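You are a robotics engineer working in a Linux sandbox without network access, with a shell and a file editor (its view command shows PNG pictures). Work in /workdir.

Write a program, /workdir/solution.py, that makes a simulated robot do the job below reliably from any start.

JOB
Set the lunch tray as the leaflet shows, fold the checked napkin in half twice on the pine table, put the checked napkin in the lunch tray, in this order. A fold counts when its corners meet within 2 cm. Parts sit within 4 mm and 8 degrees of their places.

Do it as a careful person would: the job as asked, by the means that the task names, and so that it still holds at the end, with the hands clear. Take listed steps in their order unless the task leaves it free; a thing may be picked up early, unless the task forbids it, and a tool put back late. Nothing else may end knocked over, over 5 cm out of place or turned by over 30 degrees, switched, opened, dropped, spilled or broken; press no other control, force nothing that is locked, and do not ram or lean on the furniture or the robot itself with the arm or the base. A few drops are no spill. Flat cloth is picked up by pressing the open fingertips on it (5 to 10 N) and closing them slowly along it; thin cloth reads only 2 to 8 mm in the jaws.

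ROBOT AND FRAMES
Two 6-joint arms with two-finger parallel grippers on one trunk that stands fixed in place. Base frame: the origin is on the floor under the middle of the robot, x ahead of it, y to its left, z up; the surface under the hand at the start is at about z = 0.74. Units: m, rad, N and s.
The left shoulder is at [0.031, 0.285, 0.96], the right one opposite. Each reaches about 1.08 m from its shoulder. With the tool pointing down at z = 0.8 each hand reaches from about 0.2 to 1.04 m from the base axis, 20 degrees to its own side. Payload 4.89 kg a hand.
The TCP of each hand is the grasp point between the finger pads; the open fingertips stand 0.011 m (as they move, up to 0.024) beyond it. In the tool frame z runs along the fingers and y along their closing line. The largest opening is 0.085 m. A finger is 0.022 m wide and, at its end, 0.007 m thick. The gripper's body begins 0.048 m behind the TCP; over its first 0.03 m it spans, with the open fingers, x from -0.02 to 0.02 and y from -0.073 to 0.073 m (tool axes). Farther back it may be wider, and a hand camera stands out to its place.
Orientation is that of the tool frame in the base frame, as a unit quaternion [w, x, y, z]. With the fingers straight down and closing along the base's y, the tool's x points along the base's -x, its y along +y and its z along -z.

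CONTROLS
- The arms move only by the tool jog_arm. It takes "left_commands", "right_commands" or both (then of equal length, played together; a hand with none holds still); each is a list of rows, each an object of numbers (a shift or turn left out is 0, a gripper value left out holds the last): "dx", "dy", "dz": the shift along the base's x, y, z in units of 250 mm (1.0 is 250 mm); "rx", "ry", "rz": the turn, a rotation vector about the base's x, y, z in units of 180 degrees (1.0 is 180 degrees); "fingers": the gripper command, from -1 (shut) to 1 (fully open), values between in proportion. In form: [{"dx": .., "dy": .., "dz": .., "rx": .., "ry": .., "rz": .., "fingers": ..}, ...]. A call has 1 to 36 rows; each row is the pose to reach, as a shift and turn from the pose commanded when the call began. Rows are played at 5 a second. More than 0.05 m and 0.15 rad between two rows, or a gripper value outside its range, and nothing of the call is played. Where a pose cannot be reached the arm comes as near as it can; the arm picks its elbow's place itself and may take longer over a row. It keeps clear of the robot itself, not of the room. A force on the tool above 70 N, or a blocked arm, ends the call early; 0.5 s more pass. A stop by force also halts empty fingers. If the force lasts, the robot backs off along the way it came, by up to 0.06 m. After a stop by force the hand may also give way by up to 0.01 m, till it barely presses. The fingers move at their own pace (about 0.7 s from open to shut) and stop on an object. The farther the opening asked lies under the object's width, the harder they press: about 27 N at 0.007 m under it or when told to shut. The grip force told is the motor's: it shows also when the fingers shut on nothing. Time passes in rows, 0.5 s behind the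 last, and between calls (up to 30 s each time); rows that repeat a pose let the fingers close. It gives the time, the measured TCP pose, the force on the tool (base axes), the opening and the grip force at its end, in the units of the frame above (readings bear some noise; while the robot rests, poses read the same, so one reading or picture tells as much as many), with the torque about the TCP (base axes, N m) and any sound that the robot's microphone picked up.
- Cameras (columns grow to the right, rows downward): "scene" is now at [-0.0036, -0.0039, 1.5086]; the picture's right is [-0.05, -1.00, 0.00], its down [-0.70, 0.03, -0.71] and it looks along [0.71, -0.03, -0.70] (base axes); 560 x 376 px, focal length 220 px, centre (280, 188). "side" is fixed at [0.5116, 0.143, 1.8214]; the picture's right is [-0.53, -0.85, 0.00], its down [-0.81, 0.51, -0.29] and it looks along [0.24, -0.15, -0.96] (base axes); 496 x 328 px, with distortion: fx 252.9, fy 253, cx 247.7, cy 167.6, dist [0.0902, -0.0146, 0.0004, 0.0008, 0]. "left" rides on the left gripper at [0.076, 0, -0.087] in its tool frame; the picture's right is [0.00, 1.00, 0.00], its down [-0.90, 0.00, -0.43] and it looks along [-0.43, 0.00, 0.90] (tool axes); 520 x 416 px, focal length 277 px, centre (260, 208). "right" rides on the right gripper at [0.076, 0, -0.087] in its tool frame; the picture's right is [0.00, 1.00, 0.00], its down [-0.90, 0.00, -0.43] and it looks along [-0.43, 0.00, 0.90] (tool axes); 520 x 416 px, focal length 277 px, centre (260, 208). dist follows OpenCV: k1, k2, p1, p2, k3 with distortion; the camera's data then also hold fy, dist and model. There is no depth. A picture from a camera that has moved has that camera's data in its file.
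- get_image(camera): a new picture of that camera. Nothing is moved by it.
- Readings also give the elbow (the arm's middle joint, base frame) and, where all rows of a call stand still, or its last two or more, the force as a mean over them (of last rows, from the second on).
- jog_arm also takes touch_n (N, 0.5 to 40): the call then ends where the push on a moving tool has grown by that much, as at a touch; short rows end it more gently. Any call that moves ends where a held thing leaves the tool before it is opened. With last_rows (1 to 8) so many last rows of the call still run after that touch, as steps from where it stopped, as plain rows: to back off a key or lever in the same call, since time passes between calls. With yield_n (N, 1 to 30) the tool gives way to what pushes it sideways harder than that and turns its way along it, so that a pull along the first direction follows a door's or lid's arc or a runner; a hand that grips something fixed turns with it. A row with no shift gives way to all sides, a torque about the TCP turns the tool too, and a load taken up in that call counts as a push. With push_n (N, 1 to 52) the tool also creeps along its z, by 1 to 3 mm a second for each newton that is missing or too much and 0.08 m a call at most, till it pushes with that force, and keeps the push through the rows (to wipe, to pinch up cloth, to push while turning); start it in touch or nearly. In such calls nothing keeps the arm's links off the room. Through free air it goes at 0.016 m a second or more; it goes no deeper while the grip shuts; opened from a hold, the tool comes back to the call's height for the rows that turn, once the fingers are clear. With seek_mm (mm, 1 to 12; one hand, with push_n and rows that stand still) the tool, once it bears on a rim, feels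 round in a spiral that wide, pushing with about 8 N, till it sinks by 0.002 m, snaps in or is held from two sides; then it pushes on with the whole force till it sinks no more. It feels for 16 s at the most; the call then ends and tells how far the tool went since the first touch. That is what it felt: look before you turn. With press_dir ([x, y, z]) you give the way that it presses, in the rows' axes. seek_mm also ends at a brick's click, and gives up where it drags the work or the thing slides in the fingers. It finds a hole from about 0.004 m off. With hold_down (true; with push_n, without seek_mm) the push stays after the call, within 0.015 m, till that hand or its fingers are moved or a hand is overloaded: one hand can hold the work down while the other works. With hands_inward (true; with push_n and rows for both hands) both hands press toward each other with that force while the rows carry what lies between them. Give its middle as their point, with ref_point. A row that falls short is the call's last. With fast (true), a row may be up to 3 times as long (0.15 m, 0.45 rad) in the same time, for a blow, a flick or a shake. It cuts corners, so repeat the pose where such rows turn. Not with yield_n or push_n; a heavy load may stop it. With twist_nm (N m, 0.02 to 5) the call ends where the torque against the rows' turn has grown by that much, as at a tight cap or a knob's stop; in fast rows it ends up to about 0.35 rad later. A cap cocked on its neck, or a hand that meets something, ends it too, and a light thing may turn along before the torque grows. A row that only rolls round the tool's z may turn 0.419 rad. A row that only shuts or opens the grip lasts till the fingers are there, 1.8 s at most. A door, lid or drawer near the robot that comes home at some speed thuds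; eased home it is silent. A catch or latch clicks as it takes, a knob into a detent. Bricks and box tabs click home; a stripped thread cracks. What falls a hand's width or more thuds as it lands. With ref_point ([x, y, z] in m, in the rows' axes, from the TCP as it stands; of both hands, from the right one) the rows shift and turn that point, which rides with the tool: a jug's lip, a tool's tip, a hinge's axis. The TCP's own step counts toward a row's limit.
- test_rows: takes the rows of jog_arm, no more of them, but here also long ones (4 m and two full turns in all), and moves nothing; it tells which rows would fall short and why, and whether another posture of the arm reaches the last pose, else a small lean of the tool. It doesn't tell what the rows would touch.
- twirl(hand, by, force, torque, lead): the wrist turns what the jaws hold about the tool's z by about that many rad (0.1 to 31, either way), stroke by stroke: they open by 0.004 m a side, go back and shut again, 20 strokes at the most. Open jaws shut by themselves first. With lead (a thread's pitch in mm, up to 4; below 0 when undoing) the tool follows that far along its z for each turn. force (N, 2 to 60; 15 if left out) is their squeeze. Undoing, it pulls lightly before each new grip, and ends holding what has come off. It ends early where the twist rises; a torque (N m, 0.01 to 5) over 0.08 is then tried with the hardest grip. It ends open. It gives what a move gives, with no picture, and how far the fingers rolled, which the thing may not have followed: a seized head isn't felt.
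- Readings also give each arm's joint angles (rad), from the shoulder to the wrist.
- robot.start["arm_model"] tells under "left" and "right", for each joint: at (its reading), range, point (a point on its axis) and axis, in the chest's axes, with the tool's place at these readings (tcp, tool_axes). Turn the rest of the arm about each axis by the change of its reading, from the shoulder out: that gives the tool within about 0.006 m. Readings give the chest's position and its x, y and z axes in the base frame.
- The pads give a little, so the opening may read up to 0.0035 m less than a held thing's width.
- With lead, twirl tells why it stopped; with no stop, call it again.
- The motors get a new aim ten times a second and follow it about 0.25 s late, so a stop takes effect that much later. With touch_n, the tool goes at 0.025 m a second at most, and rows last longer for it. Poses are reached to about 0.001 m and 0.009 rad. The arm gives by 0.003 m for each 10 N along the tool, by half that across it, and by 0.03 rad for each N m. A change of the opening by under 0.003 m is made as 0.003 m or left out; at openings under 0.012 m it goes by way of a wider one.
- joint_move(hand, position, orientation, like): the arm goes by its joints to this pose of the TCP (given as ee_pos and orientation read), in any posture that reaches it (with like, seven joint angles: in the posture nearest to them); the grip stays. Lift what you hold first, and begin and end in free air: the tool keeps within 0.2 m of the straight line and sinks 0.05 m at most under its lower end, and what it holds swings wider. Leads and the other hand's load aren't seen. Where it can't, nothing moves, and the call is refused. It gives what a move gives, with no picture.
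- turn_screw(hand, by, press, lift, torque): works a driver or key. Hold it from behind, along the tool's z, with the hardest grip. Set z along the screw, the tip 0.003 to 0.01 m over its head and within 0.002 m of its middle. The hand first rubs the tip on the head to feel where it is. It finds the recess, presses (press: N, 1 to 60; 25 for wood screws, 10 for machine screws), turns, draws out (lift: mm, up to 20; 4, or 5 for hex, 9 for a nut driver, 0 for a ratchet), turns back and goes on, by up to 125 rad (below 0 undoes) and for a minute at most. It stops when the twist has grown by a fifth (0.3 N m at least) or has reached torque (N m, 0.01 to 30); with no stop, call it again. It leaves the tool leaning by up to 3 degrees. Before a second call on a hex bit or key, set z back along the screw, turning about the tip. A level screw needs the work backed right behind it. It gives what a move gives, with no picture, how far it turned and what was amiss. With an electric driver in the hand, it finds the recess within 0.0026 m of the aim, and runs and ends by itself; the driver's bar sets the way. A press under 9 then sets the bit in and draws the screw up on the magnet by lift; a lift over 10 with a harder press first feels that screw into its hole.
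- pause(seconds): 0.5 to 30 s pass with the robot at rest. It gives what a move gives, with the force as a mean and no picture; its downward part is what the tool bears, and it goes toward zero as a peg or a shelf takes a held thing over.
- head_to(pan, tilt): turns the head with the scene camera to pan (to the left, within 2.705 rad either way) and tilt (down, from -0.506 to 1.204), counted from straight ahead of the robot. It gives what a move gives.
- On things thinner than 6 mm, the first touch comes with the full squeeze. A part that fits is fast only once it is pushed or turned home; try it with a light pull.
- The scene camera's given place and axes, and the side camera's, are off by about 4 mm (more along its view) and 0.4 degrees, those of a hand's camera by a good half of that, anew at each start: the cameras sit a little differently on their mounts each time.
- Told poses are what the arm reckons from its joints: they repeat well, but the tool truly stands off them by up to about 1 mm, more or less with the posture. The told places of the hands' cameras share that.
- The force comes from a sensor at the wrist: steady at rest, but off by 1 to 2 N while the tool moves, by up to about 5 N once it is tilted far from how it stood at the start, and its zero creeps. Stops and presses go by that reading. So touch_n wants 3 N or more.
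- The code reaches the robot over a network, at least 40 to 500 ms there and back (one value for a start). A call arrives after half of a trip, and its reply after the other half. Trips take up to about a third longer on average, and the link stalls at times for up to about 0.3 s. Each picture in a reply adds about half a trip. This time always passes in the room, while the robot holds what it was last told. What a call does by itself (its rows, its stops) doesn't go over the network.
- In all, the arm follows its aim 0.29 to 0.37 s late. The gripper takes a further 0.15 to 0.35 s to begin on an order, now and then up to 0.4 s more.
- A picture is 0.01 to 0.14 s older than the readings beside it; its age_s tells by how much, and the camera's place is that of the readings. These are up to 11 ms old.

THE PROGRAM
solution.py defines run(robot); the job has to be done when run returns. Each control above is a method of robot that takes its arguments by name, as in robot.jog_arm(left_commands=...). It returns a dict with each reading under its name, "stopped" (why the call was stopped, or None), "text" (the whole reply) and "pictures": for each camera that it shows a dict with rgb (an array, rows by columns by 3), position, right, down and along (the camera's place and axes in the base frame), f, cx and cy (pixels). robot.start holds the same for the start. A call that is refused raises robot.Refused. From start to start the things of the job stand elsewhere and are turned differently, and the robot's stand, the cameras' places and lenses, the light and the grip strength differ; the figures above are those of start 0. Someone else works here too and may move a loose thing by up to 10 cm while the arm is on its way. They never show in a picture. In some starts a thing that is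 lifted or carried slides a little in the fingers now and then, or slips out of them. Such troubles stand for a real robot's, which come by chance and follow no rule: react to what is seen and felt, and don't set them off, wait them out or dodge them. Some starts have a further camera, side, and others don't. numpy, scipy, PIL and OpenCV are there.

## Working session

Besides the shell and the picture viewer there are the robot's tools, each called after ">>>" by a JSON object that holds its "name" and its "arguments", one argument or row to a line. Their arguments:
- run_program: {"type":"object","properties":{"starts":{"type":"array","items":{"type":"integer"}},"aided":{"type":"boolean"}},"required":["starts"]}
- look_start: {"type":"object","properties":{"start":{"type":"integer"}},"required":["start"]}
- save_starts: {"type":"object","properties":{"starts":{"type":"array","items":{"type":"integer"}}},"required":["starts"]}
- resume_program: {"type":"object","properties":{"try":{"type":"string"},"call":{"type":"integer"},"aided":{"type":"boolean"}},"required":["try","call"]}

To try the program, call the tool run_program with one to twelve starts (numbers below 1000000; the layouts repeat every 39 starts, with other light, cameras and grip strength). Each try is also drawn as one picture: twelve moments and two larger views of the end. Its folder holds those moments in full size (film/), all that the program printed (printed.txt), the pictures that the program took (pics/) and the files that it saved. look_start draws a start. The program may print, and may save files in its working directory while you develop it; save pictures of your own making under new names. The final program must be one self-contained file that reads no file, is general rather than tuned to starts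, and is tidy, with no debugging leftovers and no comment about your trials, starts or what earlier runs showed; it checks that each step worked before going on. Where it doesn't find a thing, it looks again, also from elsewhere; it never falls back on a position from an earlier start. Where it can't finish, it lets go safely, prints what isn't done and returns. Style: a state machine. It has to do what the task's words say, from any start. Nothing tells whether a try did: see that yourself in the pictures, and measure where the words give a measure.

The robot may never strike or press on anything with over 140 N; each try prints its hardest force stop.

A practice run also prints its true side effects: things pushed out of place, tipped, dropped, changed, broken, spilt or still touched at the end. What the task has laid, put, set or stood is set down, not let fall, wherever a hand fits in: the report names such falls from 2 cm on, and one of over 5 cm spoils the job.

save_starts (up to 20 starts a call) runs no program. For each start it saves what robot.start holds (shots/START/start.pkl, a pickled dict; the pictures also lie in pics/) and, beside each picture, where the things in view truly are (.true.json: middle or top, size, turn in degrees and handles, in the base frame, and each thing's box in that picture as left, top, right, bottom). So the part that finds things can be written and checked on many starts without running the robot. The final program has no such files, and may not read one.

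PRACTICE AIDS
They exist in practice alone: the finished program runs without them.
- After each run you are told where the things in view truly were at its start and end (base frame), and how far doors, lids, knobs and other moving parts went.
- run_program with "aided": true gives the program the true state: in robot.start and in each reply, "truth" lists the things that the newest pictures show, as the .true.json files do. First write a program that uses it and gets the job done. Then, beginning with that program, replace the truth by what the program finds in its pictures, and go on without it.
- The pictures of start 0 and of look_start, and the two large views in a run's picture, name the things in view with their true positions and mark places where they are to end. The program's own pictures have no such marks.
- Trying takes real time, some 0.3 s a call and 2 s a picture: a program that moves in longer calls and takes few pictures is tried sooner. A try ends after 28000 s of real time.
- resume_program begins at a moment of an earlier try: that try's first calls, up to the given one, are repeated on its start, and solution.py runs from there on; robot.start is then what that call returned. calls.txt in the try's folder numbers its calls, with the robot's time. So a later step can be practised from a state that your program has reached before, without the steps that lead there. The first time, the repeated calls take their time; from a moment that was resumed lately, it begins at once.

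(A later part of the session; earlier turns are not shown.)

```bash
cd /workdir && cat src/c_move.py src/d_job.py
```

```text
# ------------------------------------------------------------------ motion
#
# A pose is (x, y, z, yaw, tilt, lean).  With all angles 0 the fingers point down
# and the hand's camera is on the far side.  Tilt swings the fingers towards the
# camera's side, lean swings them along their closing line.  Yaw stays within one
# turn from the arm's plane, as the wrist does, so poses can be mixed in proportion.

FINGERS_DOWN = np.diag([1.0, -1.0, -1.0])
FINGERTIP = np.array([0, 0, 0.024])     # the tips of nearly shut fingers, in the tool frame


def axes_of(pose):
    return Rotation.from_euler("ZYX", pose[..., 3:] * [1, -1, 1]).as_matrix() @ FINGERS_DOWN


def pose_with(offset, point, yaw, tilt=0.0, lean=0.0):
    """The pose that brings the tool-frame point `offset` to `point`."""
    pose = np.r_[point, yaw, tilt, lean]
    pose[:3] -= axes_of(pose) @ offset
    return pose


def shifted(pose, shift):
    return np.r_[pose[:3] + shift, pose[3:]]


def wrist_of(hand, pose):
    """The wrist's centre as seen from the shoulder, and the heading of the arm's plane."""
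    wrist = pose[:3] - 0.242 * axes_of(pose)[:, 2] - [0.06, 0.42 * SIDE[hand], 0.96]
    aside = np.arcsin(min(1.0, 0.134 / np.hypot(wrist[0], wrist[1])))
    return wrist, np.arctan2(wrist[1], wrist[0]) + SIDE[hand] * aside


def spare_reach(hand, pose):
    """How much stretch the arm has left in this pose; below 0 it is out of reach."""
    wrist, plane = wrist_of(hand, pose)
    axes = axes_of(pose)
    link = np.cross(axes[:, 2], heading(plane + np.pi / 2))
    link /= np.linalg.norm(link)
    joint = wrist - 0.1 * link
    roll = np.arctan2(np.cross(link, axes[:, 0]) @ axes[:, 2], -link @ axes[:, 0])
    return min(0.8169 - np.hypot(joint @ heading(plane), joint[2]), (3.05 - abs(roll)) * 0.2)


def camera_over(point, height, roll=0.3, tilt=0.45):
    """The right hand's pose with its camera here, rolled so far from the arm's plane."""
    pose = pose_with(CAMERA_AT, at_height(point, height), roll, tilt)
    for _ in range(4):
        pose = pose_with(CAMERA_AT, at_height(point, height), wrist_of("right", pose)[1] + roll, tilt)
    return pose


def sighting(target, height):
    """The right hand's pose that shows this point clear of the fingers, from as near overhead as it reaches."""
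    towards = heading(np.arctan2(target[1] + 0.42, target[0] - 0.06))
    for back in np.arange(0.04, 0.6, 0.02):
        pose = camera_over(target[:2] - back * towards[:2], height, 0.3, 0.22 + np.arctan(back / height))
        if spare_reach("right", pose) > 0.02:
            break
    return pose


def within_reach(hand, start, goal):
    """A way between two poses, drawn in towards the arm as far as the turn of the hand asks for."""
    home = np.array([0.45, 0.2 * SIDE[hand]])
    for share in np.arange(0, 1, 0.05):
        way = [np.r_[pose[:2] + share * (home - pose[:2]), pose[2:]] for pose in (start, goal)]
        if all(spare_reach(hand, pose) > 0.008 for pose in np.linspace(*way, 16)):
            return [start, *way, goal] if share else way
    return [start, goal]


def pair(centre, direction, half, height, lean=0.0, alike=False):
    """Both hands' poses, side by side with their fingertips `half` to either side of `centre`.

    The fingers close along `direction` and lean that way; where an arm's reach asks for it they
    also swing away from its shoulder.  The cameras are on the outer sides, or both on the right if `alike`.
    """
    poses = {}
    for hand in HANDS:
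        tip = at_height(centre, height) + SIDE[hand] * half * heading(direction + np.pi / 2)
        sense = 1 if alike or hand == "right" else -1
        yaw = direction + np.pi + sense * np.pi / 2
        away = heading(wrist_of(hand, pose_with(FINGERTIP, tip, yaw, 0, sense * lean))[1] - yaw)
        options = [pose_with(FINGERTIP, tip, yaw, swing * away[0], sense * lean + swing * away[1])
                   for swing in np.arange(0, 0.81, 0.02)]
        poses[hand] = next((pose for pose in options if spare_reach(hand, pose) > 0.012), options[0])
    return poses


def clearance(poses, gap, obstacles):
    """The least distance from the hand in these poses, taken as balls, to upright (foot, radius, height) things."""
    balls = [(0, 0, -0.09, 0.042), (0, 0, -0.14, 0.045), (*CAMERA_AT, 0.025)]
    for side in (1, -1):
        balls += [(0, side * (gap / 2 + 0.004), 0.012, 0.012), (0, side * (gap / 2 + 0.012), -0.02, 0.015),
                  (0, side * (gap / 4 + 0.032), -0.058, 0.02)]
    balls, poses = np.array(balls), np.array(poses)
    centres = poses[:, None, :3] + balls[:, :3] @ axes_of(poses).transpose(0, 2, 1)
    least = 1.0
    for foot, radius, height in obstacles:
        beside = np.maximum(np.linalg.norm(centres[..., :2] - foot[:2], axis=-1) - radius, 0)
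        over = np.maximum(centres[..., 2] - foot[2] - height, 0)
        least = min(least, (np.hypot(beside, over) - balls[:, 3]).min())
    return least


class Arms:
    """Plays paths of poses and keeps the latest readings."""

    def __init__(self, robot):
        self.robot = robot
        self.reading = robot.start
        self.aim = {}
        self.take_bearings()

    def take_bearings(self):
        """Count the following moves from where the hands stand; they have to be at rest in free air."""
        self.aim = {hand: self.measured(hand) for hand in HANDS}

    def measured(self, hand):
        w, x, y, z = self.reading[hand + "_orientation"]
        yaw, pitch, lean = Rotation.from_matrix(
            Rotation.from_quat([x, y, z, w]).as_matrix() @ FINGERS_DOWN).as_euler("ZYX")
        pose = np.r_[self.reading[hand + "_ee_pos"], yaw, -pitch, lean]
        plane = wrist_of(hand, pose)[1]
        pose[3] = plane + (yaw - plane) % (2 * np.pi)
        return pose

    def gap(self, hand):
        return self.reading[hand + "_finger_gap"]

    def play(self, paths, gaps=None, **options):
        """Play one pose a row for each hand; False if that was stopped or fell short."""
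        length = len(next(iter(paths.values())))
        gaps = gaps if isinstance(gaps, list) else [gaps] * length
        for first in range(0, length, 36):
            rows = slice(first, first + 36)
            commands = {hand + "_commands": [self.row(hand, pose, gap) for pose, gap in zip(path[rows], gaps[rows])]
                        for hand, path in paths.items()}
            self.reading = self.robot.jog_arm(**commands, **options)
            arrived = not self.reading["stopped"]
            for hand, path in paths.items():
                self.aim[hand] = np.array(path[rows][-1])
                miss = np.abs(self.measured(hand) - self.aim[hand])
                short = miss[:3].max() > 0.009 or miss[3:].max() > 0.05
                if short or self.reading["stopped"] or "push_n" in options:
                    self.aim[hand] = self.measured(hand)
                arrived = arrived and ("push_n" in options or not short)
            if not arrived:
                return False
        return True

    def row(self, hand, pose, gap):
        shift = (pose[:3] - self.aim[hand][:3]) / 0.25
        twist = Rotation.from_matrix(axes_of(pose) @ axes_of(self.aim[hand]).T).as_rotvec() / np.pi
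        row = dict(zip(("dx", "dy", "dz", "rx", "ry", "rz"), map(float, np.r_[shift, twist])))
        if gap is not None:
            row["fingers"] = float(np.clip(2 * gap / FULL_GAP - 1, -1, 1))
        return row

    def move(self, ways, gap=None, step=0.04, **options):
        """Go through each hand's list of poses together, at most `step` a row, and come to rest."""
        paths = {hand: [self.aim[hand]] for hand in ways}
        for goals in zip(*ways.values()):
            legs = {hand: (paths[hand][-1], goal) for hand, goal in zip(ways, goals)}
            count = max(max(np.linalg.norm((end - start)[:3]) / step, np.abs(end - start)[3:].sum() / 0.14)
                        for start, end in legs.values())
            for hand, (start, end) in legs.items():
                paths[hand] += list(np.linspace(start, end, int(count + 0.999) + 1)[1:])
        return self.play({hand: path[1:] + path[-1:] for hand, path in paths.items()}, gap, **options)

    def nudge(self, hands, shift, gap=None, step=0.04, **options):
        return self.move({hand: [shifted(self.aim[hand], shift)] for hand in hands}, gap, step, **options)

    def fingers(self, hands, gap, rows=3):
        return self.play({hand: [self.aim[hand]] * rows for hand in hands}, gap)

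    def together(self, pairs, gap=None, step=0.04, **options):
        return self.move({hand: [poses[hand] for poses in pairs] for hand in HANDS}, gap, step, **options)


# --------------------------------------------------------------------- job

class State(Enum):
    SURVEY = auto()
    NEXT_PART = auto()
    FIND_PART = auto()
    PICK_PART = auto()
    SEAT_PART = auto()
    PUT_BACK = auto()
    CHECK_PART = auto()
    CHECK_TRAY = auto()
    FIND_NAPKIN = auto()
    DRAW_NAPKIN = auto()
    FIRST_FOLD = auto()
    SECOND_FOLD = auto()
    TURN_NAPKIN = auto()
    CARRY_NAPKIN = auto()
    CHECK_NAPKIN = auto()
    DONE = auto()


RIGHT = ("right",)
PAD = np.array([0, 0, 0.012])           # the point between the pads that lies on a held part's axis
LEFT_PARKED = np.array([0.45, 0.52, 1.08, np.pi, 0, 0])
VANTAGES = ((0.62, -0.25), (0.82, -0.42), (0.62, 0.02), (0.8, -0.12), (0.55, -0.5), (0.68, 0.2))
PINCH_HALF = NAPKIN_SIDE / 2 - 0.018    # half the spacing of the hands on the flat napkin
GRIP_HALF = 0.057                       # and on the folded one
MIDLINE_SKEW = 0.016                    # the napkin is not cut quite square
OVERHANG = 0.012                        # how far the once folded napkin is laid over the table's edge
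LEAN = 0.7                              # the lean of the fingers that take it there


class Job:
    """The state machine: each state is a method that returns the next state."""

    def __init__(self, robot):
        self.robot = robot
        self.arms = Arms(robot)
        self.visits = Counter()
        self.pine = None                # the table's colour
        self.mount = np.zeros(6)        # the camera's error on its mount
        self.edge = None                # x of the table's near edge
        self.tray = None
        self.feet = {}                  # where each part was last seen standing
        self.seated = []
        self.tray_checked = False
        self.part = None                # the part in work
        self.pick_pose = self.seat_pose = self.foot_in_view = None
        self.sheet = None               # the napkin as last seen
        self.expected = None            # where to look for it next
        self.folds = 0
        self.napkin_turned = self.napkin_placed = False

    def run(self):
        state = State.SURVEY
        while state is not State.DONE:
            self.visits[state, self.part] += 1
            if self.visits[state, self.part] > 12:
                raise Unfinished(f"the step {state.name} keeps failing")
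            state = getattr(self, state.name.lower())()

    def undone(self):
        steps = [f"stand the {part.name} in its pocket" for part in self.empty_pockets()]
        steps += ["fold the napkin twice"] * (self.folds != 2)
        return steps + ["put the napkin in the tray"] * (not self.napkin_placed)

    def give_up(self):
        """Set down whatever the hands hold and lift them clear."""
        if self.part is not None and self.pick_pose is not None and self.holds_part():
            self.put_back()
        hands = [hand for hand in HANDS if self.arms.gap(hand) < 0.015]
        if hands:
            inward = self.edge + 0.15 - min(self.arms.aim[hand][0] for hand in hands)
            if inward > 0:
                self.arms.nudge(hands, inward * X + 0.05 * Z, step=0.015)
            drop = min(self.arms.aim[hand][2] for hand in hands) - TABLE - 0.04
            self.arms.nudge(hands, -max(drop, 0) * Z, step=0.005, touch_n=5)
            self.arms.fingers(hands, 0.03)
        for hand in HANDS:
            self.arms.nudge((hand,), max(TABLE + 0.22 - self.arms.aim[hand][2], 0) * Z, step=0.02)

    # ---- looking

    def look(self):
        picture = self.robot.get_image(camera="right")["pictures"]["right"]
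        if self.pine is None:
            self.pine = pine_colour(picture)
        return View(picture, self.arms.gap("right"), self.pine, self.mount)

    def look_from(self, pose):
        self.travel(pose, FULL_GAP)
        return self.look()

    def travel(self, goal, gap=None, hand="right"):
        """Take a hand to a pose, above all that stands on the table."""
        start = self.arms.aim[hand]
        way = self.skirting_leaflet(*(shifted(pose, max(TABLE + 0.185 - pose[2], 0) * Z) for pose in (start, goal)))
        middle = len(way) // 2
        way[middle - 1:middle + 1] = within_reach(hand, *way[middle - 1:middle + 1])
        return self.arms.move({hand: [pose for pose in way if spare_reach(hand, pose) > 0.003] + [goal]}, gap)

    def skirting_leaflet(self, start, goal):
        """A way between two poses that keeps out of the room behind the tray."""
        way = [start, goal]
        if self.tray is not None and max(start[1], goal[1]) > self.tray.centre[1] - TRAY_HALF[1]:
            way[1:1] = [shifted(pose, min(self.tray.centre[0] + 0.105 - pose[0], 0) * X) for pose in way]
        return way

    def empty_pockets(self):
        return [part for part in PARTS if part not in self.seated]

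    def obstacles(self):
        """All the parts but the one in work, as (foot, radius, height)."""
        return [(foot, part.radius, part.height) for part, foot in self.feet.items() if part != self.part]

    def find_tray(self, poses):
        """Look for the tray from these poses, then from one vantage after another; gives the view."""
        for pose in poses + [camera_over(point, 0.5) for point in VANTAGES]:
            view = self.look_from(pose)
            tray = search_tray(view, self.empty_pockets())
            if tray is not None:
                self.tray = tray
                self.feet.update({part: tray.point(part.pocket, TRAY_FLOOR) for part in self.seated})
                return view
        raise Unfinished("the lunch tray was not found")

    def update_tray(self):
        return self.find_tray([sighting(self.tray.point((0.03, 0)), 0.42)])

    def locate_parts(self, views, parts):
        """Note where these parts stand, on the table or in the tray; gives those that do not show."""
        grid = Grid((0.4, -0.72), (1.2, 0.45), 0.002)
        allowed = table_region(views, grid)
        for part in self.seated:
            allowed &= np.linalg.norm(grid.xy - self.feet[part][:2], axis=2) > part.radius + 0.01
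        for part in parts:
            self.feet.pop(part, None)
            foot = search_part(views, part, grid, self.tray, allowed)
            if foot is not None:
                self.feet[part] = foot
        return [part for part in parts if part not in self.feet]

    # ---- setting the tray

    def survey(self):
        """Find the tray, calibrate the camera on it and find the parts."""
        self.arms.move({"left": [LEFT_PARKED]}, FULL_GAP)
        views = [self.find_tray([camera_over((0.52, -0.25), 0.5, np.pi, 0)])]
        for offset, height, roll, tilt in (((-0.2, -0.04), 0.34, np.pi, 0), ((-0.08, -0.1), 0.36, 1.5, 0.45),
                                           ((-0.16, -0.04), 0.42, 0.25, 0.45), ((-0.02, -0.2), 0.42, 0.25, 0.45)):
            views.append(self.look_from(camera_over(self.tray.point(offset), height, roll, tilt)))
        self.mount, self.tray = calibrate(views, self.tray)
        self.edge = near_edge(views)
        missing = self.locate_parts(views, PARTS)
        for point in VANTAGES:
            if missing:
                views.append(self.look_from(camera_over(point, 0.42)))
                missing = self.locate_parts(views, missing)
        return State.NEXT_PART

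    def next_part(self):
        self.part = next(iter(self.empty_pockets()), None)
        if self.part is not None:
            return State.PICK_PART if self.part in self.feet else State.FIND_PART
        if not self.tray_checked:
            return State.CHECK_TRAY
        return State.DONE if self.napkin_placed else State.FIND_NAPKIN

    def find_part(self):
        """Look for the part in work from one vantage after another."""
        last = self.feet.get(self.part, self.arms.aim["right"])
        views = []
        for point in (last[:2] - [0.06, 0], *VANTAGES):
            views.append(self.look_from(camera_over(point, 0.4)))
            if not self.locate_parts(views, [self.part]):
                return State.PICK_PART
        raise Unfinished(f"the {self.part.name} was not found")

    def hold_pose(self, foot, tilt, gap):
        """The pose that holds the part at this place with most room round the hand, and its spare reach."""
        def rating(pose):
            reach = min(spare_reach("right", shifted(pose, rise * Z)) for rise in (0, 0.07))
            return min(clearance([pose], gap, self.obstacles()), 0.02) + 10 * min(reach - 0.01, 0), reach

        plane = wrist_of("right", camera_over(foot, 0.15))[1]
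        poses = {roll: pose_with(PAD, foot + self.part.grip[0] * Z, plane + roll, tilt)
                 for roll in np.arange(0.2, 2.8, 0.1)}
        best = poses[max(poses, key=lambda roll: rating(poses[roll])[0] - 0.003 * roll)]
        return best, rating(best)[1]

    def pick_part(self):
        """Hover over the part, look, go down round it, look again and grip."""
        part, foot = self.part, self.feet[self.part]
        opening = 2 * part.radius + 0.022 if part.colour != "green" else part.grip[1] + 0.024
        for tilt in (0.45, 0.55, 0.65, 0.75):
            grasp, reach = self.hold_pose(foot, tilt, opening)
            self.seat_pose, seat_reach = self.hold_pose(self.tray.point(part.pocket, TRAY_FLOOR), tilt,
                                                        part.grip[1] + 0.009)
            if min(reach, seat_reach) > 0.008:
                break
        drop = (part.height - part.grip[0] + 0.028) * Z
        self.travel(shifted(grasp, drop), opening)
        view = self.look()
        seen = search_part([view], part, Grid.around(foot, 0.13, 0.0015), self.tray)
        if seen is None:
            return State.FIND_PART
        self.feet[part] = measure_part(view, part, seen)[0]
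        if np.linalg.norm(self.feet[part] - foot) > 0.009:
            return State.PICK_PART
        if np.linalg.norm(self.feet[part] - self.tray.point(part.pocket, TRAY_FLOOR)) < 0.004:
            self.seated.append(part)
            return State.NEXT_PART
        self.pick_pose = shifted(grasp, self.feet[part] - foot)
        arrived = self.arms.move({"right": [shifted(self.pick_pose, drop - 0.005 * Z), self.pick_pose]},
                                 step=0.008, touch_n=6)
        view = self.look()
        foot, swell, agreeing = measure_part(view, part, self.feet[part])
        if not arrived or agreeing < 0.45 or abs(swell) > 0.001:
            self.arms.nudge(RIGHT, 0.08 * Z, step=0.02)
            return State.FIND_PART
        self.foot_in_view = (foot - view.origin) @ view.axes
        self.arms.fingers(RIGHT, 0.0)
        if not self.holds_part():
            self.arms.fingers(RIGHT, opening)
            return State.FIND_PART
        return State.SEAT_PART

    def holds_part(self):
        return abs(self.arms.gap("right") - self.part.grip[1]) < 0.005

    def held_foot(self, view):
        """Where the held part's foot is: as gripped, and centred by the fingers."""
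        expected = view.origin + view.axes @ self.foot_in_view
        foot, _, agreeing = measure_part(view, self.part, expected)
        across = view.axes[:, 0]
        return expected + across * ((foot - expected) @ across if agreeing > 0.25 else 0)

    def carry(self, goal):
        """Take the held part to a pose, low over the table, and round rather than over what is in the way."""
        start, obstacles = self.arms.aim["right"], self.obstacles()
        known = np.array([start[:2], goal[:2]] + [foot[:2] for foot, _, _ in obstacles])
        turnings = Grid(known.min(axis=0), known.max(axis=0) + 0.001, 0.04).xy.reshape(-1, 2)
        turnings = sorted([start[:2], *turnings], key=lambda xy: np.linalg.norm(known[:2] - xy, axis=1).sum())

        def ways(height):
            first, last = (np.r_[pose[:2], TABLE + height + self.part.grip[0] + 0.011, pose[3:]] for pose in (start, goal))
            for turning in turnings:
                for turned in (0.5, 0, 1):
                    middle = np.r_[turning, (first + turned * (last - first))[2:]]
                    yield self.skirting_leaflet(first, middle) + self.skirting_leaflet(middle, last)[1:]

        def free(way, height):
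            poses = np.vstack([np.linspace(a, b, int(np.abs((b - a) * [1, 1, 1, 0.1, 0.1, 0.1]).max() / 0.012) + 2)
                               for a, b in zip(way, way[1:])])
            return (all(foot[2] + tall + 0.012 < TABLE + height
                        or np.linalg.norm(poses[:, :2] - foot[:2], axis=1).min() > radius + self.part.radius + 0.015
                        for foot, radius, tall in obstacles)
                    and clearance(poses, self.part.grip[1], obstacles) > 0.012
                    and min(spare_reach("right", pose) for pose in poses[::3]) > 0.002)

        way = next((way for height in (0.043, 0.075, 0.095, 0.16) for way in ways(height) if free(way, height)),
                   next(ways(0.16)))
        return self.arms.move({"right": way}, step=0.025)

    def lower_part(self, depth):
        """Lower the held part till it bears on something."""
        self.arms.nudge(RIGHT, -depth * Z, step=0.0017, touch_n=4)

    def release_part(self):
        self.arms.fingers(RIGHT, self.arms.gap("right") + 0.009)
        self.arms.nudge(RIGHT, (self.part.height - self.part.grip[0] + 0.03) * Z, step=0.015)

    def seat_part(self):
        """Carry the part to just before its pocket, sight both, and lower it in."""
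        part = self.part
        self.carry(shifted(self.seat_pose, -0.055 * heading(self.seat_pose[3])))
        if not self.holds_part():
            return self.lost_part()
        view = self.look()
        foot = self.held_foot(view)
        for other, place in {**self.feet, part: foot}.items():
            view.hide(other, place)
        tray, agreeing = self.tray.fitted(view, self.empty_pockets())
        if agreeing < 0.6:
            return State.PUT_BACK
        self.tray = tray
        mouth = tray.point(part.pocket, TRAY_TOP)
        shift = mouth + 0.014 * Z - foot
        self.arms.move({"right": [shifted(self.arms.aim["right"], shift * [1, 1, k]) for k in (0, 1)]}, step=0.025)
        if not self.holds_part():
            return self.lost_part()
        level = shifted(self.arms.aim["right"], mouth - self.held_foot(self.look()))
        rise = 0.011
        for offset in np.vstack([np.zeros(3), 0.0015 * circle(6), 0.003 * circle(12)]):
            self.arms.move({"right": [shifted(level, offset + rise * Z)]}, step=0.003)
            self.lower_part(rise + 0.027)
            rise = self.arms.aim["right"][2] - level[2] + 0.004
            if not self.holds_part():
                return self.lost_part()
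            if rise < -0.002:
                self.release_part()
                return State.CHECK_PART
            self.arms.nudge(RIGHT, 0.004 * Z)
        return State.PUT_BACK

    def lost_part(self):
        """The part has slipped out: look for it where the hand is."""
        self.feet[self.part] = at_height(self.arms.aim["right"], 0)
        self.arms.nudge(RIGHT, 0.05 * Z, step=0.015)
        return State.FIND_PART

    def put_back(self):
        """Stand the part where it was picked up and look for the tray anew."""
        self.carry(self.pick_pose)
        self.arms.move({"right": [shifted(self.pick_pose, 0.015 * Z)]}, step=0.015)
        if not self.holds_part():
            return self.lost_part()
        self.lower_part(0.022)
        self.release_part()
        self.update_tray()
        return State.PICK_PART

    def in_pocket(self, view, part, within):
        place = self.tray.point(part.pocket, TRAY_FLOOR)
        foot, swell, agreeing = measure_part(view, part, place)
        return agreeing > 0.35 and np.linalg.norm(foot - place) < within and abs(swell) < 0.09 * part.rim[1]

    def check_part(self):
        """See that the part stands on the floor of its pocket."""
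        self.feet[self.part] = self.tray.point(self.part.pocket, TRAY_FLOOR)
        if not self.in_pocket(self.look(), self.part, 0.0035):
            return State.FIND_PART
        self.seated.append(self.part)
        return State.NEXT_PART

    def check_tray(self):
        """See that all the parts are still in their pockets."""
        view = self.update_tray()
        self.seated = [part for part in PARTS if self.in_pocket(view, part, 0.006)]
        self.tray_checked = True
        return State.NEXT_PART
```

```bash
cd /workdir && cat src/e_cloth.py src/f_run.py dev/wrap.py
```

```text
    # ---- folding the napkin

    def sight_napkin(self, near, height):
        """Look until the whole napkin shows in the middle of the picture; gives the last view."""
        self.travel(LEFT_PARKED, FULL_GAP, "left")
        elsewhere = [self.tray.point(offset) for offset in ((-0.1, 0.35), (0.1, 0.5), (-0.1, 0.6), (-0.1, 0))]
        for _ in range(8):
            view = self.look_from(sighting(near, height))
            outline = napkin_outline(view, self.edge)
            if outline is None and not elsewhere:
                break
            if outline is None:
                near, height = elsewhere.pop(0), 0.54
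                continue
            self.sheet = Sheet(outline)
            if np.linalg.norm(self.sheet.centre - at_height(near, 0)) < 0.05:
                return view
            near = self.sheet.centre
        raise Unfinished("the napkin was not found")

    def glide(self, keys, half=GRIP_HALF, step=0.016, alike=False):
        """Move both hands, at a fixed spacing, through keys of (x, y, direction, height, lean)."""
        way = [np.array(keys[0])]
        for key in map(np.array, keys[1:]):
            count = int(np.linalg.norm((key - way[-1]) * [1, 1, 0.17, 1, 0.14]) / step) + 2
            way += list(np.linspace(way[-1], key, count)[1:])
        pairs = [pair(key, key[2], half, *key[3:], alike) for key in way]
        while pairs and not self.arms.together(pairs):
            misses = [max(np.linalg.norm((poses[hand] - self.arms.aim[hand])[:3]) for hand in HANDS) for poses in pairs]
            if self.arms.reading["stopped"] or min(misses) > 0.04:
                raise Unfinished("the hands were held up at the napkin")
            pairs = pairs[np.argmin(misses) + 2:]       # cut the corner that the arms do not reach

    def bring_hands(self, poses, gap):
        """Take both hands to these poses; False if the napkin has been moved meanwhile."""
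        self.travel(poses["right"], gap)
        return self.sheet.still_there(self.look()) and self.travel(poses["left"], gap, "left")

    def holds_cloth(self):
        return all(0.0007 < self.arms.gap(hand) < 0.015 for hand in HANDS)

    def let_go(self, gap, comb=0.0):
        """Open both hands and lift them off the cloth; with `comb` they stroke its held end flat."""
        self.arms.fingers(HANDS, gap)
        self.arms.nudge(HANDS, comb * X + 0.03 * Z, step=0.008)
        self.arms.nudge(HANDS, 0.1 * Z - 1.2 * comb * X)

    def find_napkin(self):
        """See how the napkin lies, and so whether the last fold is good and what comes next."""
        if self.sheet is None:
            self.expected = self.tray.point((-0.03, 0.37))
        self.sight_napkin(self.expected, (0.54, 0.46, 0.38)[self.folds or 0])
        sheet, self.expected, self.folds = self.sheet, self.sheet.centre, self.sheet.folds()
        if self.folds is None:
            raise Unfinished("the napkin lies neither flat nor neatly folded")
        if self.folds == 0:
            upright = pair(sheet.centre, sheet.yaw, PINCH_HALF, 0.05, alike=True)
            return State.DRAW_NAPKIN if any(pose[4:].any() for pose in upright.values()) else State.FIRST_FOLD
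        overhang = self.edge + NAPKIN_SIDE / self.folds - sheet.corners[2:, 0].max()
        ready = (0.0, 0.017)[self.folds - 1] < overhang < 0.027 and abs(sheet.yaw) < 0.1
        if self.folds == 1:
            return State.SECOND_FOLD if ready else State.DRAW_NAPKIN
        return State.CARRY_NAPKIN if ready and self.napkin_turned else State.TURN_NAPKIN

    def slide(self, paths):
        """Press the open fingertips on the cloth, take it along these paths and lift off."""
        pressing = {"push_n": 3.5, "press_dir": [0, 0, -1]}
        self.arms.move({hand: path[:1] for hand, path in paths.items()})
        self.arms.play({hand: path[:1] * 8 for hand, path in paths.items()}, **pressing)
        self.arms.play({hand: [np.r_[pose[:2], self.arms.aim[hand][2], pose[3:]] for pose in path + path[-1:]]
                        for hand, path in paths.items()}, **pressing)
        self.arms.nudge(paths, 0.1 * Z, step=0.015)
        self.arms.take_bearings()

    def draw_napkin(self):
        """Slide the napkin by its near end: when flat to where both hands reach, else over the table's edge."""
        sheet = self.sheet
        half = sheet.width / 2 - 0.03
        hem = sheet.near + 0.035 * heading(sheet.yaw)
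        start = pair(hem, sheet.yaw, half, 0.006, alike=half > 0.1)
        if not self.bring_hands({hand: shifted(pose, 0.09 * Z) for hand, pose in start.items()}, 0.02):
            return State.FIND_NAPKIN
        goal = at_height((self.edge + 0.035 + (-OVERHANG if self.folds else 0.02),
                          self.tray.point(TRAY_HALF)[1] + sheet.width / 2 + (0.05 if self.folds else 0.03)), 0)
        paths = {hand: [] for hand in HANDS}
        for share in np.linspace(0, 1, 13):
            yaw = sheet.yaw * (1 - share)
            for hand, pose in start.items():
                tip = hem + share * (goal - hem) + SIDE[hand] * half * heading(yaw + np.pi / 2) + 0.006 * Z
                paths[hand].append(pose_with(FINGERTIP, tip, pose[3] + yaw - sheet.yaw, *pose[4:]))
        self.slide(paths)
        self.expected = goal + (sheet.length / 2 - 0.035) * X
        return State.FIND_NAPKIN

    def first_fold(self):
        """Pinch both ends of the napkin's midline, lift till the halves hang together, and lay them down.

        The strip is laid beside the tray, with one end just over the table's edge.
        """
        centre, yaw = self.sheet.centre, self.sheet.yaw + MIDLINE_SKEW
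        down = pair(centre, yaw, PINCH_HALF, 0.006, alike=True)
        if not self.bring_hands({hand: shifted(pose, 0.095 * Z) for hand, pose in down.items()}, 0.035):
            return State.FIND_NAPKIN
        self.arms.together([down])
        gaps = [0.035] * 4 + list(np.linspace(0.03, 0, 7)) + [0]
        self.arms.play({hand: [down[hand]] * len(gaps) for hand in HANDS}, gaps, push_n=7, press_dir=[0, 0, -1])
        if not self.holds_cloth():
            self.let_go(0.035)
            self.arms.take_bearings()
            return State.FIND_NAPKIN
        x = self.edge + NAPKIN_SIDE / 2
        for y in self.tray.point(TRAY_HALF)[1] + np.arange(0.04, 0.2, 0.01):
            if abs(pair((x + 0.005, y), -np.pi / 2, PINCH_HALF, 0.01, -0.25, True)["left"][4]) < 0.2:
                break
        laying = [(x + inward, y + aside, -np.pi / 2, height, lean) for inward, aside, height, lean in (
            (0.005, 0.21, 0.19, 0), (0.005, 0.21, 0.155, 0), (0.005, 0.15, 0.132, 0), (0.005, 0.09, 0.077, -0.1),
            (0.005, 0.01, 0.007, -0.25), (-OVERHANG, 0, 0.007, -0.25))]
        self.glide([(*centre[:2], yaw, 0.002, 0), (*centre[:2], yaw, 0.19, 0), laying[0]], PINCH_HALF, alike=True)
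        self.arms.take_bearings()
        self.glide(laying, PINCH_HALF, alike=True)
        self.let_go(0.025)
        self.expected, self.folds = at_height((x, y + 0.08), 0), 1
        return State.FIND_NAPKIN

    def take_at_edge(self, y, sweep):
        """Grip what overhangs the table's edge by its faces; gives the key at which it is held, or None.

        The lower fingers lift the overhang.  With `sweep` the upper ones draw more cloth into the jaws.
        """
        opening = 0.06
        held = np.array([self.edge + 0.002, y, 0, 0.001, LEAN])
        lifted = held + opening / 2 * np.array([np.cos(LEAN), 0, 0, np.sin(LEAN), 0])
        ready = lifted - [0.002, 0, 0, 0.026, 0]
        over = (ready[0] - 0.02, y, 0, 0.12, 0.3)
        if not self.bring_hands(pair(over, 0, GRIP_HALF + 0.02, *over[3:]), opening):
            return None
        way_in = [over, (ready[0] - 0.042, y, 0, 0.05, LEAN), ready - [0.042, 0, 0, 0, 0], ready]
        self.glide(way_in, step=0.02)
        start = ready if sweep else lifted
        if not sweep:
            self.glide([ready, start], step=0.005)
        shares = np.minimum(np.arange(1, 12) / 8, 1)
        pairs = [pair(key, 0, GRIP_HALF, *key[3:]) for key in start + shares[:, None] * (held - start)]
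        paths, gaps = {hand: [poses[hand] for poses in pairs] for hand in HANDS}, list(opening * (1 - shares))
        self.arms.play(paths, gaps)
        if self.holds_cloth():
            return held
        self.arms.play({hand: path[::-1] for hand, path in paths.items()}, gaps[::-1])
        self.glide([start, *way_in[::-1]], step=0.01)
        return None

    def strip_end(self):
        """Where the far end of the held strip lies."""
        outline = napkin_outline(self.look(), self.edge)
        if outline is None:
            raise Unfinished("the far end of the napkin does not show")
        return far_end(outline)

    def second_fold(self):
        """Take the strip's near end, draw the strip back and lay that end on the far one."""
        held = self.take_at_edge(self.sheet.near[1], sweep=True)
        if held is None:
            return State.FIND_NAPKIN
        slack = held + [0.065, 0, 0, 0.09, -0.3]
        self.glide([held, slack])
        in_jaws = NAPKIN_SIDE - (self.strip_end()[0] + 0.006 - held[0])
        top = np.array([self.edge - 0.015, held[1], 0, 0.167, 0.1])
        self.glide([slack, top])
        end = self.strip_end()
        x, aside = end[0] - in_jaws - 0.002, end[1] + 0.002 - held[1]
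        self.glide([top, (x - 0.09, held[1] + 0.4 * aside, 0, 0.122, 0),
                    (x - 0.03, held[1] + 0.8 * aside, 0, 0.057, -0.18), (x, held[1] + aside, 0, 0.011, -0.25)],
                   step=0.012)
        self.let_go(0.02, comb=0.025)
        self.expected, self.folds = end - 0.08 * X, 2
        return State.FIND_NAPKIN

    def turn_napkin(self):
        """Slide the folded napkin round on the table till its open end overhangs the edge.

        Its four corners can then be carried in one grip, and so stay together.
        """
        sheet, half = self.sheet, NAPKIN_SIDE / 4
        self.update_tray()
        y = self.tray.point(TRAY_HALF)[1] + 0.14

        def pressing(point, yaw):
            return np.array([*point[:2], TABLE + 0.019, 0.75 * np.pi + yaw, 0, 0])

        if self.napkin_turned:
            path = [pressing(sheet.corners[2] - turn(Z, sheet.yaw) @ [half, -half, 0], sheet.yaw)]
        else:
            start = pressing(sheet.corners[3] - turn(Z, sheet.yaw) @ [half, half, 0], sheet.yaw + np.pi)
            clear = pressing((self.edge + 0.125, y), sheet.yaw + np.pi)
            path = [*np.linspace(start, clear, 5), *np.linspace(clear, pressing(clear, 0), 25)[1:]]
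        goal = pressing((self.edge + half - 0.023, y - 0.03), 0)
        path += list(np.linspace(path[-1], goal, 7)[1:])
        self.travel(shifted(path[0], 0.09 * Z), FULL_GAP, "left")
        self.slide({"left": path})
        self.expected, self.napkin_turned = goal[:3], True
        return State.FIND_NAPKIN

    def carry_napkin(self):
        """Take the folded napkin by its open end and lay it in the compartment, spine first."""
        self.update_tray()
        held = self.take_at_edge(self.sheet.near[1], sweep=False)
        if held is None:
            return State.FIND_NAPKIN
        hang = self.sheet.far[0] - held[0] + TRAY_FLOOR
        laying = [(*self.tray.point(NAPKIN_PLACE + (beyond, 0))[:2], self.tray.yaw, height, 0.5)
                  for beyond, height in ((0.075, 0.19), (0.075, hang - 0.01), (0.05, hang - 0.03), (-0.05, 0.018))]
        self.glide([held, (held[0] + 0.06, held[1], 0, 0.19, 0.3), laying[0]])
        self.glide(laying)
        self.let_go(0.02, comb=-0.018)
        return State.CHECK_NAPKIN

    def check_napkin(self):
        """See that the napkin lies folded in its compartment."""
        place = self.tray.point(NAPKIN_PLACE)
        self.sight_napkin(place, 0.36)
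        sheet = self.sheet
        if np.linalg.norm(sheet.centre - place) > 0.04 or max(sheet.length, sheet.width) > 0.195 or sheet.filled < 0.75:
            raise Unfinished("the napkin does not lie folded in the tray")
        self.napkin_placed = True
        return State.CHECK_TRAY


def run(robot):
    job = Job(robot)
    try:
        job.run()
    except (Unfinished, robot.Refused) as trouble:
        print(f"Stopped: {trouble}.  Not done: {'; '.join(job.undone())}.")
        with suppress(Unfinished, robot.Refused):
            job.give_up()


# ---- development logging
import json as _json, traceback as _tb, builtins as _bi
np.set_printoptions(precision=4,suppress=True,linewidth=200)
_log=open('log.txt','w')
def print(*a): _bi.print(*a,file=_log,flush=True)
_SH=[]; TRUTH={}; TUNE={}
class _Robot:
    def __init__(s,r): s.r=r; s.start=r.start; s.Refused=r.Refused; s.last=r.start; s.n=0; s.note(r.start)
    def note(s,rep):
        for t in rep.get('truth') or []: TRUTH[t['name']+('_top' if 'top' in t else '')]=t
    def jog_arm(s,**k):
        rep=s.last=s.r.jog_arm(**k); s.n+=1
        snd=[l for l in rep['text'].split('\n') if 'sound' in l or 'heard' in l]
        print('  #%d t%.0f'%(s.n,rep['t']),*['%s%d %s F%s g%.4f'%(h[0],len(k[h+'_commands']),rep[h+'_ee_pos'],rep[h+'_wrist_force'],rep[h+'_finger_gap']) for h in HANDS if h+'_commands' in k],{a:b for a,b in k.items() if 'comm' not in a} or '',('STOP '+rep['stopped'][:90]) if rep['stopped'] else '',*snd); s.note(rep); _nap()
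        return rep
    def get_image(s,camera):
        rep=s.r.get_image(camera=camera); s.n+=1; s.note(rep)
        _SH.append(dict(tag=_ST[0],cam=camera,truth=rep.get('truth'),pos=s.last['right_ee_pos'],quat=s.last['right_orientation'],gap=s.last['right_finger_gap'],n=s.n)); _json.dump(_SH,open('shots.json','w'))
        print('  #%d picture'%s.n,camera); _nap(); return rep
    def __getattr__(s,n):
        def f(**k): s.n+=1; return getattr(s.r,n)(**k)
        return f
_ST=['']; _LN=[None]
def _nap(tag='      nap',force=False):
    if not ('NAPKIN' in _ST[0] or 'FOLD' in _ST[0]) or 'checked napkin' not in TRUTH: return
    C=np.array(TRUTH['checked napkin']['own_corners']); e=TRUTH['pine table_top']['top'][0]-0.36
    if not force and _LN[0] is not None and np.abs(C-_LN[0]).max()<0.0015: return
    _LN[0]=C
    print(tag,' '.join('(%d %d %d)'%tuple(np.round(1000*(c-[e,0,0.74]))) for c in C),'spread %.0f'%(1000*max(np.linalg.norm(p-q) for p in C for q in C)))
import pickle as _pk, base64 as _b64
_KEPT=[]; _RESUME=None
def _plain(v):
    if isinstance(v,(Tray,Sheet)): return ('OBJ',type(v).__name__,v.__dict__)
    if isinstance(v,Part): return ('PART',v.name)
    if isinstance(v,dict): return {_plain(k):_plain(x) for k,x in v.items()}
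    if isinstance(v,list): return [_plain(x) for x in v]
    return v
def _unplain(v):
    if isinstance(v,tuple) and v and isinstance(v[0],str):
        if v[0]=='OBJ': o=object.__new__(globals()[v[1]]); o.__dict__.update(v[2]); return o
        if v[0]=='PART': return next(p for p in PARTS if p.name==v[1])
    if isinstance(v,dict): return {_unplain(k):_unplain(x) for k,x in v.items()}
    if isinstance(v,list): return [_unplain(x) for x in v]
    return v
def _keep(job,n):
    _KEPT.append(dict(n=job.robot.n,state=n,aim=job.arms.aim.copy(),truth=dict(TRUTH),tune=dict(TUNE),job={k:_plain(v) for k,v in job.__dict__.items() if k not in ('robot','arms','visits')}))
    _pk.dump(_KEPT,open('kept.pkl','wb'))
_survey=Job.survey
def _resumed(self):
    if not _RESUME: return _survey(self)
    k=_pk.loads(_b64.b64decode(_RESUME)); self.__dict__.update(_unplain(k['job'])); self.arms.aim=k['aim']; self.robot.n=k['n']
    for a,b in k['truth'].items(): TRUTH.setdefault(a,b)
    for a,b in k['tune'].items(): TUNE.setdefault(a,b)
    return State[k['state']]
Job.survey=_resumed
def _state(n,f):
    def g(self):
        _ST[0]=n+' '+(self.part.name if self.part else ''); print('STATE',_ST[0]); _keep(self,n); r=f(self); _nap('RESULT '+n,True); return r
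    return g
for _s in State:
    if hasattr(Job,_s.name.lower()): setattr(Job,_s.name.lower(),_state(_s.name,getattr(Job,_s.name.lower())))
def _short(v):
    if isinstance(v,Tray): return 'Tray(%s %.4f)'%(v.centre[:2],v.yaw)
    if isinstance(v,Sheet): return 'Sheet(%s L%.4f W%.4f yaw%.3f fill%.2f)'%((v.corners[:,:2]*1000).round().astype(int).tolist(),v.length,v.width,v.yaw,v.filled)
    if isinstance(v,(tuple,list)): return ' '.join(map(_short,v))
    if isinstance(v,(float,np.floating)): return '%.4f'%v
    return getattr(v,'name',None) or str(v).replace('\n','')
def _spy(f):
    def g(*a,**k):
        r=f(*a,**k); print('   ',f.__name__,_short(r)); return r
    return g
for _n in ('measure_part','search_part','calibrate','search_tray','search_lying','near_edge','far_end'):
    if _n in globals(): globals()[_n]=_spy(globals()[_n])
Tray.fitted=_spy(Tray.fitted); Job.held_foot=_spy(Job.held_foot); Sheet.still_there=_spy(Sheet.still_there); Job.in_pocket=_spy(Job.in_pocket)
_play=Arms.play
def _play2(self,paths,*a,**k):
    r=_play(self,paths,*a,**k)
    if not r and not self.reading['stopped']: print('   SHORT',*[(h,self.measured(h)-p[-1]) for h,p in paths.items()],[l for l in self.reading['text'].split('\n') if len(l)>70])
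    return r
Arms.play=_play2
_sn=Job.sight_napkin
def _sn2(self,*a):
    r=_sn(self,*a); print('    sheet',_short(self.sheet),self.sheet.folds()); return r
Job.sight_napkin=_sn2
_run=run; VARIANTS={}; IDS={}
def run(robot):
    TUNE.update(VARIANTS.get(IDS.get(tuple(robot.start['left_ee_pos'])),{})); print('TUNE',TUNE)
    try: _run(_Robot(robot))
    except Exception: print('CRASH',_tb.format_exc())
    print('END')
```

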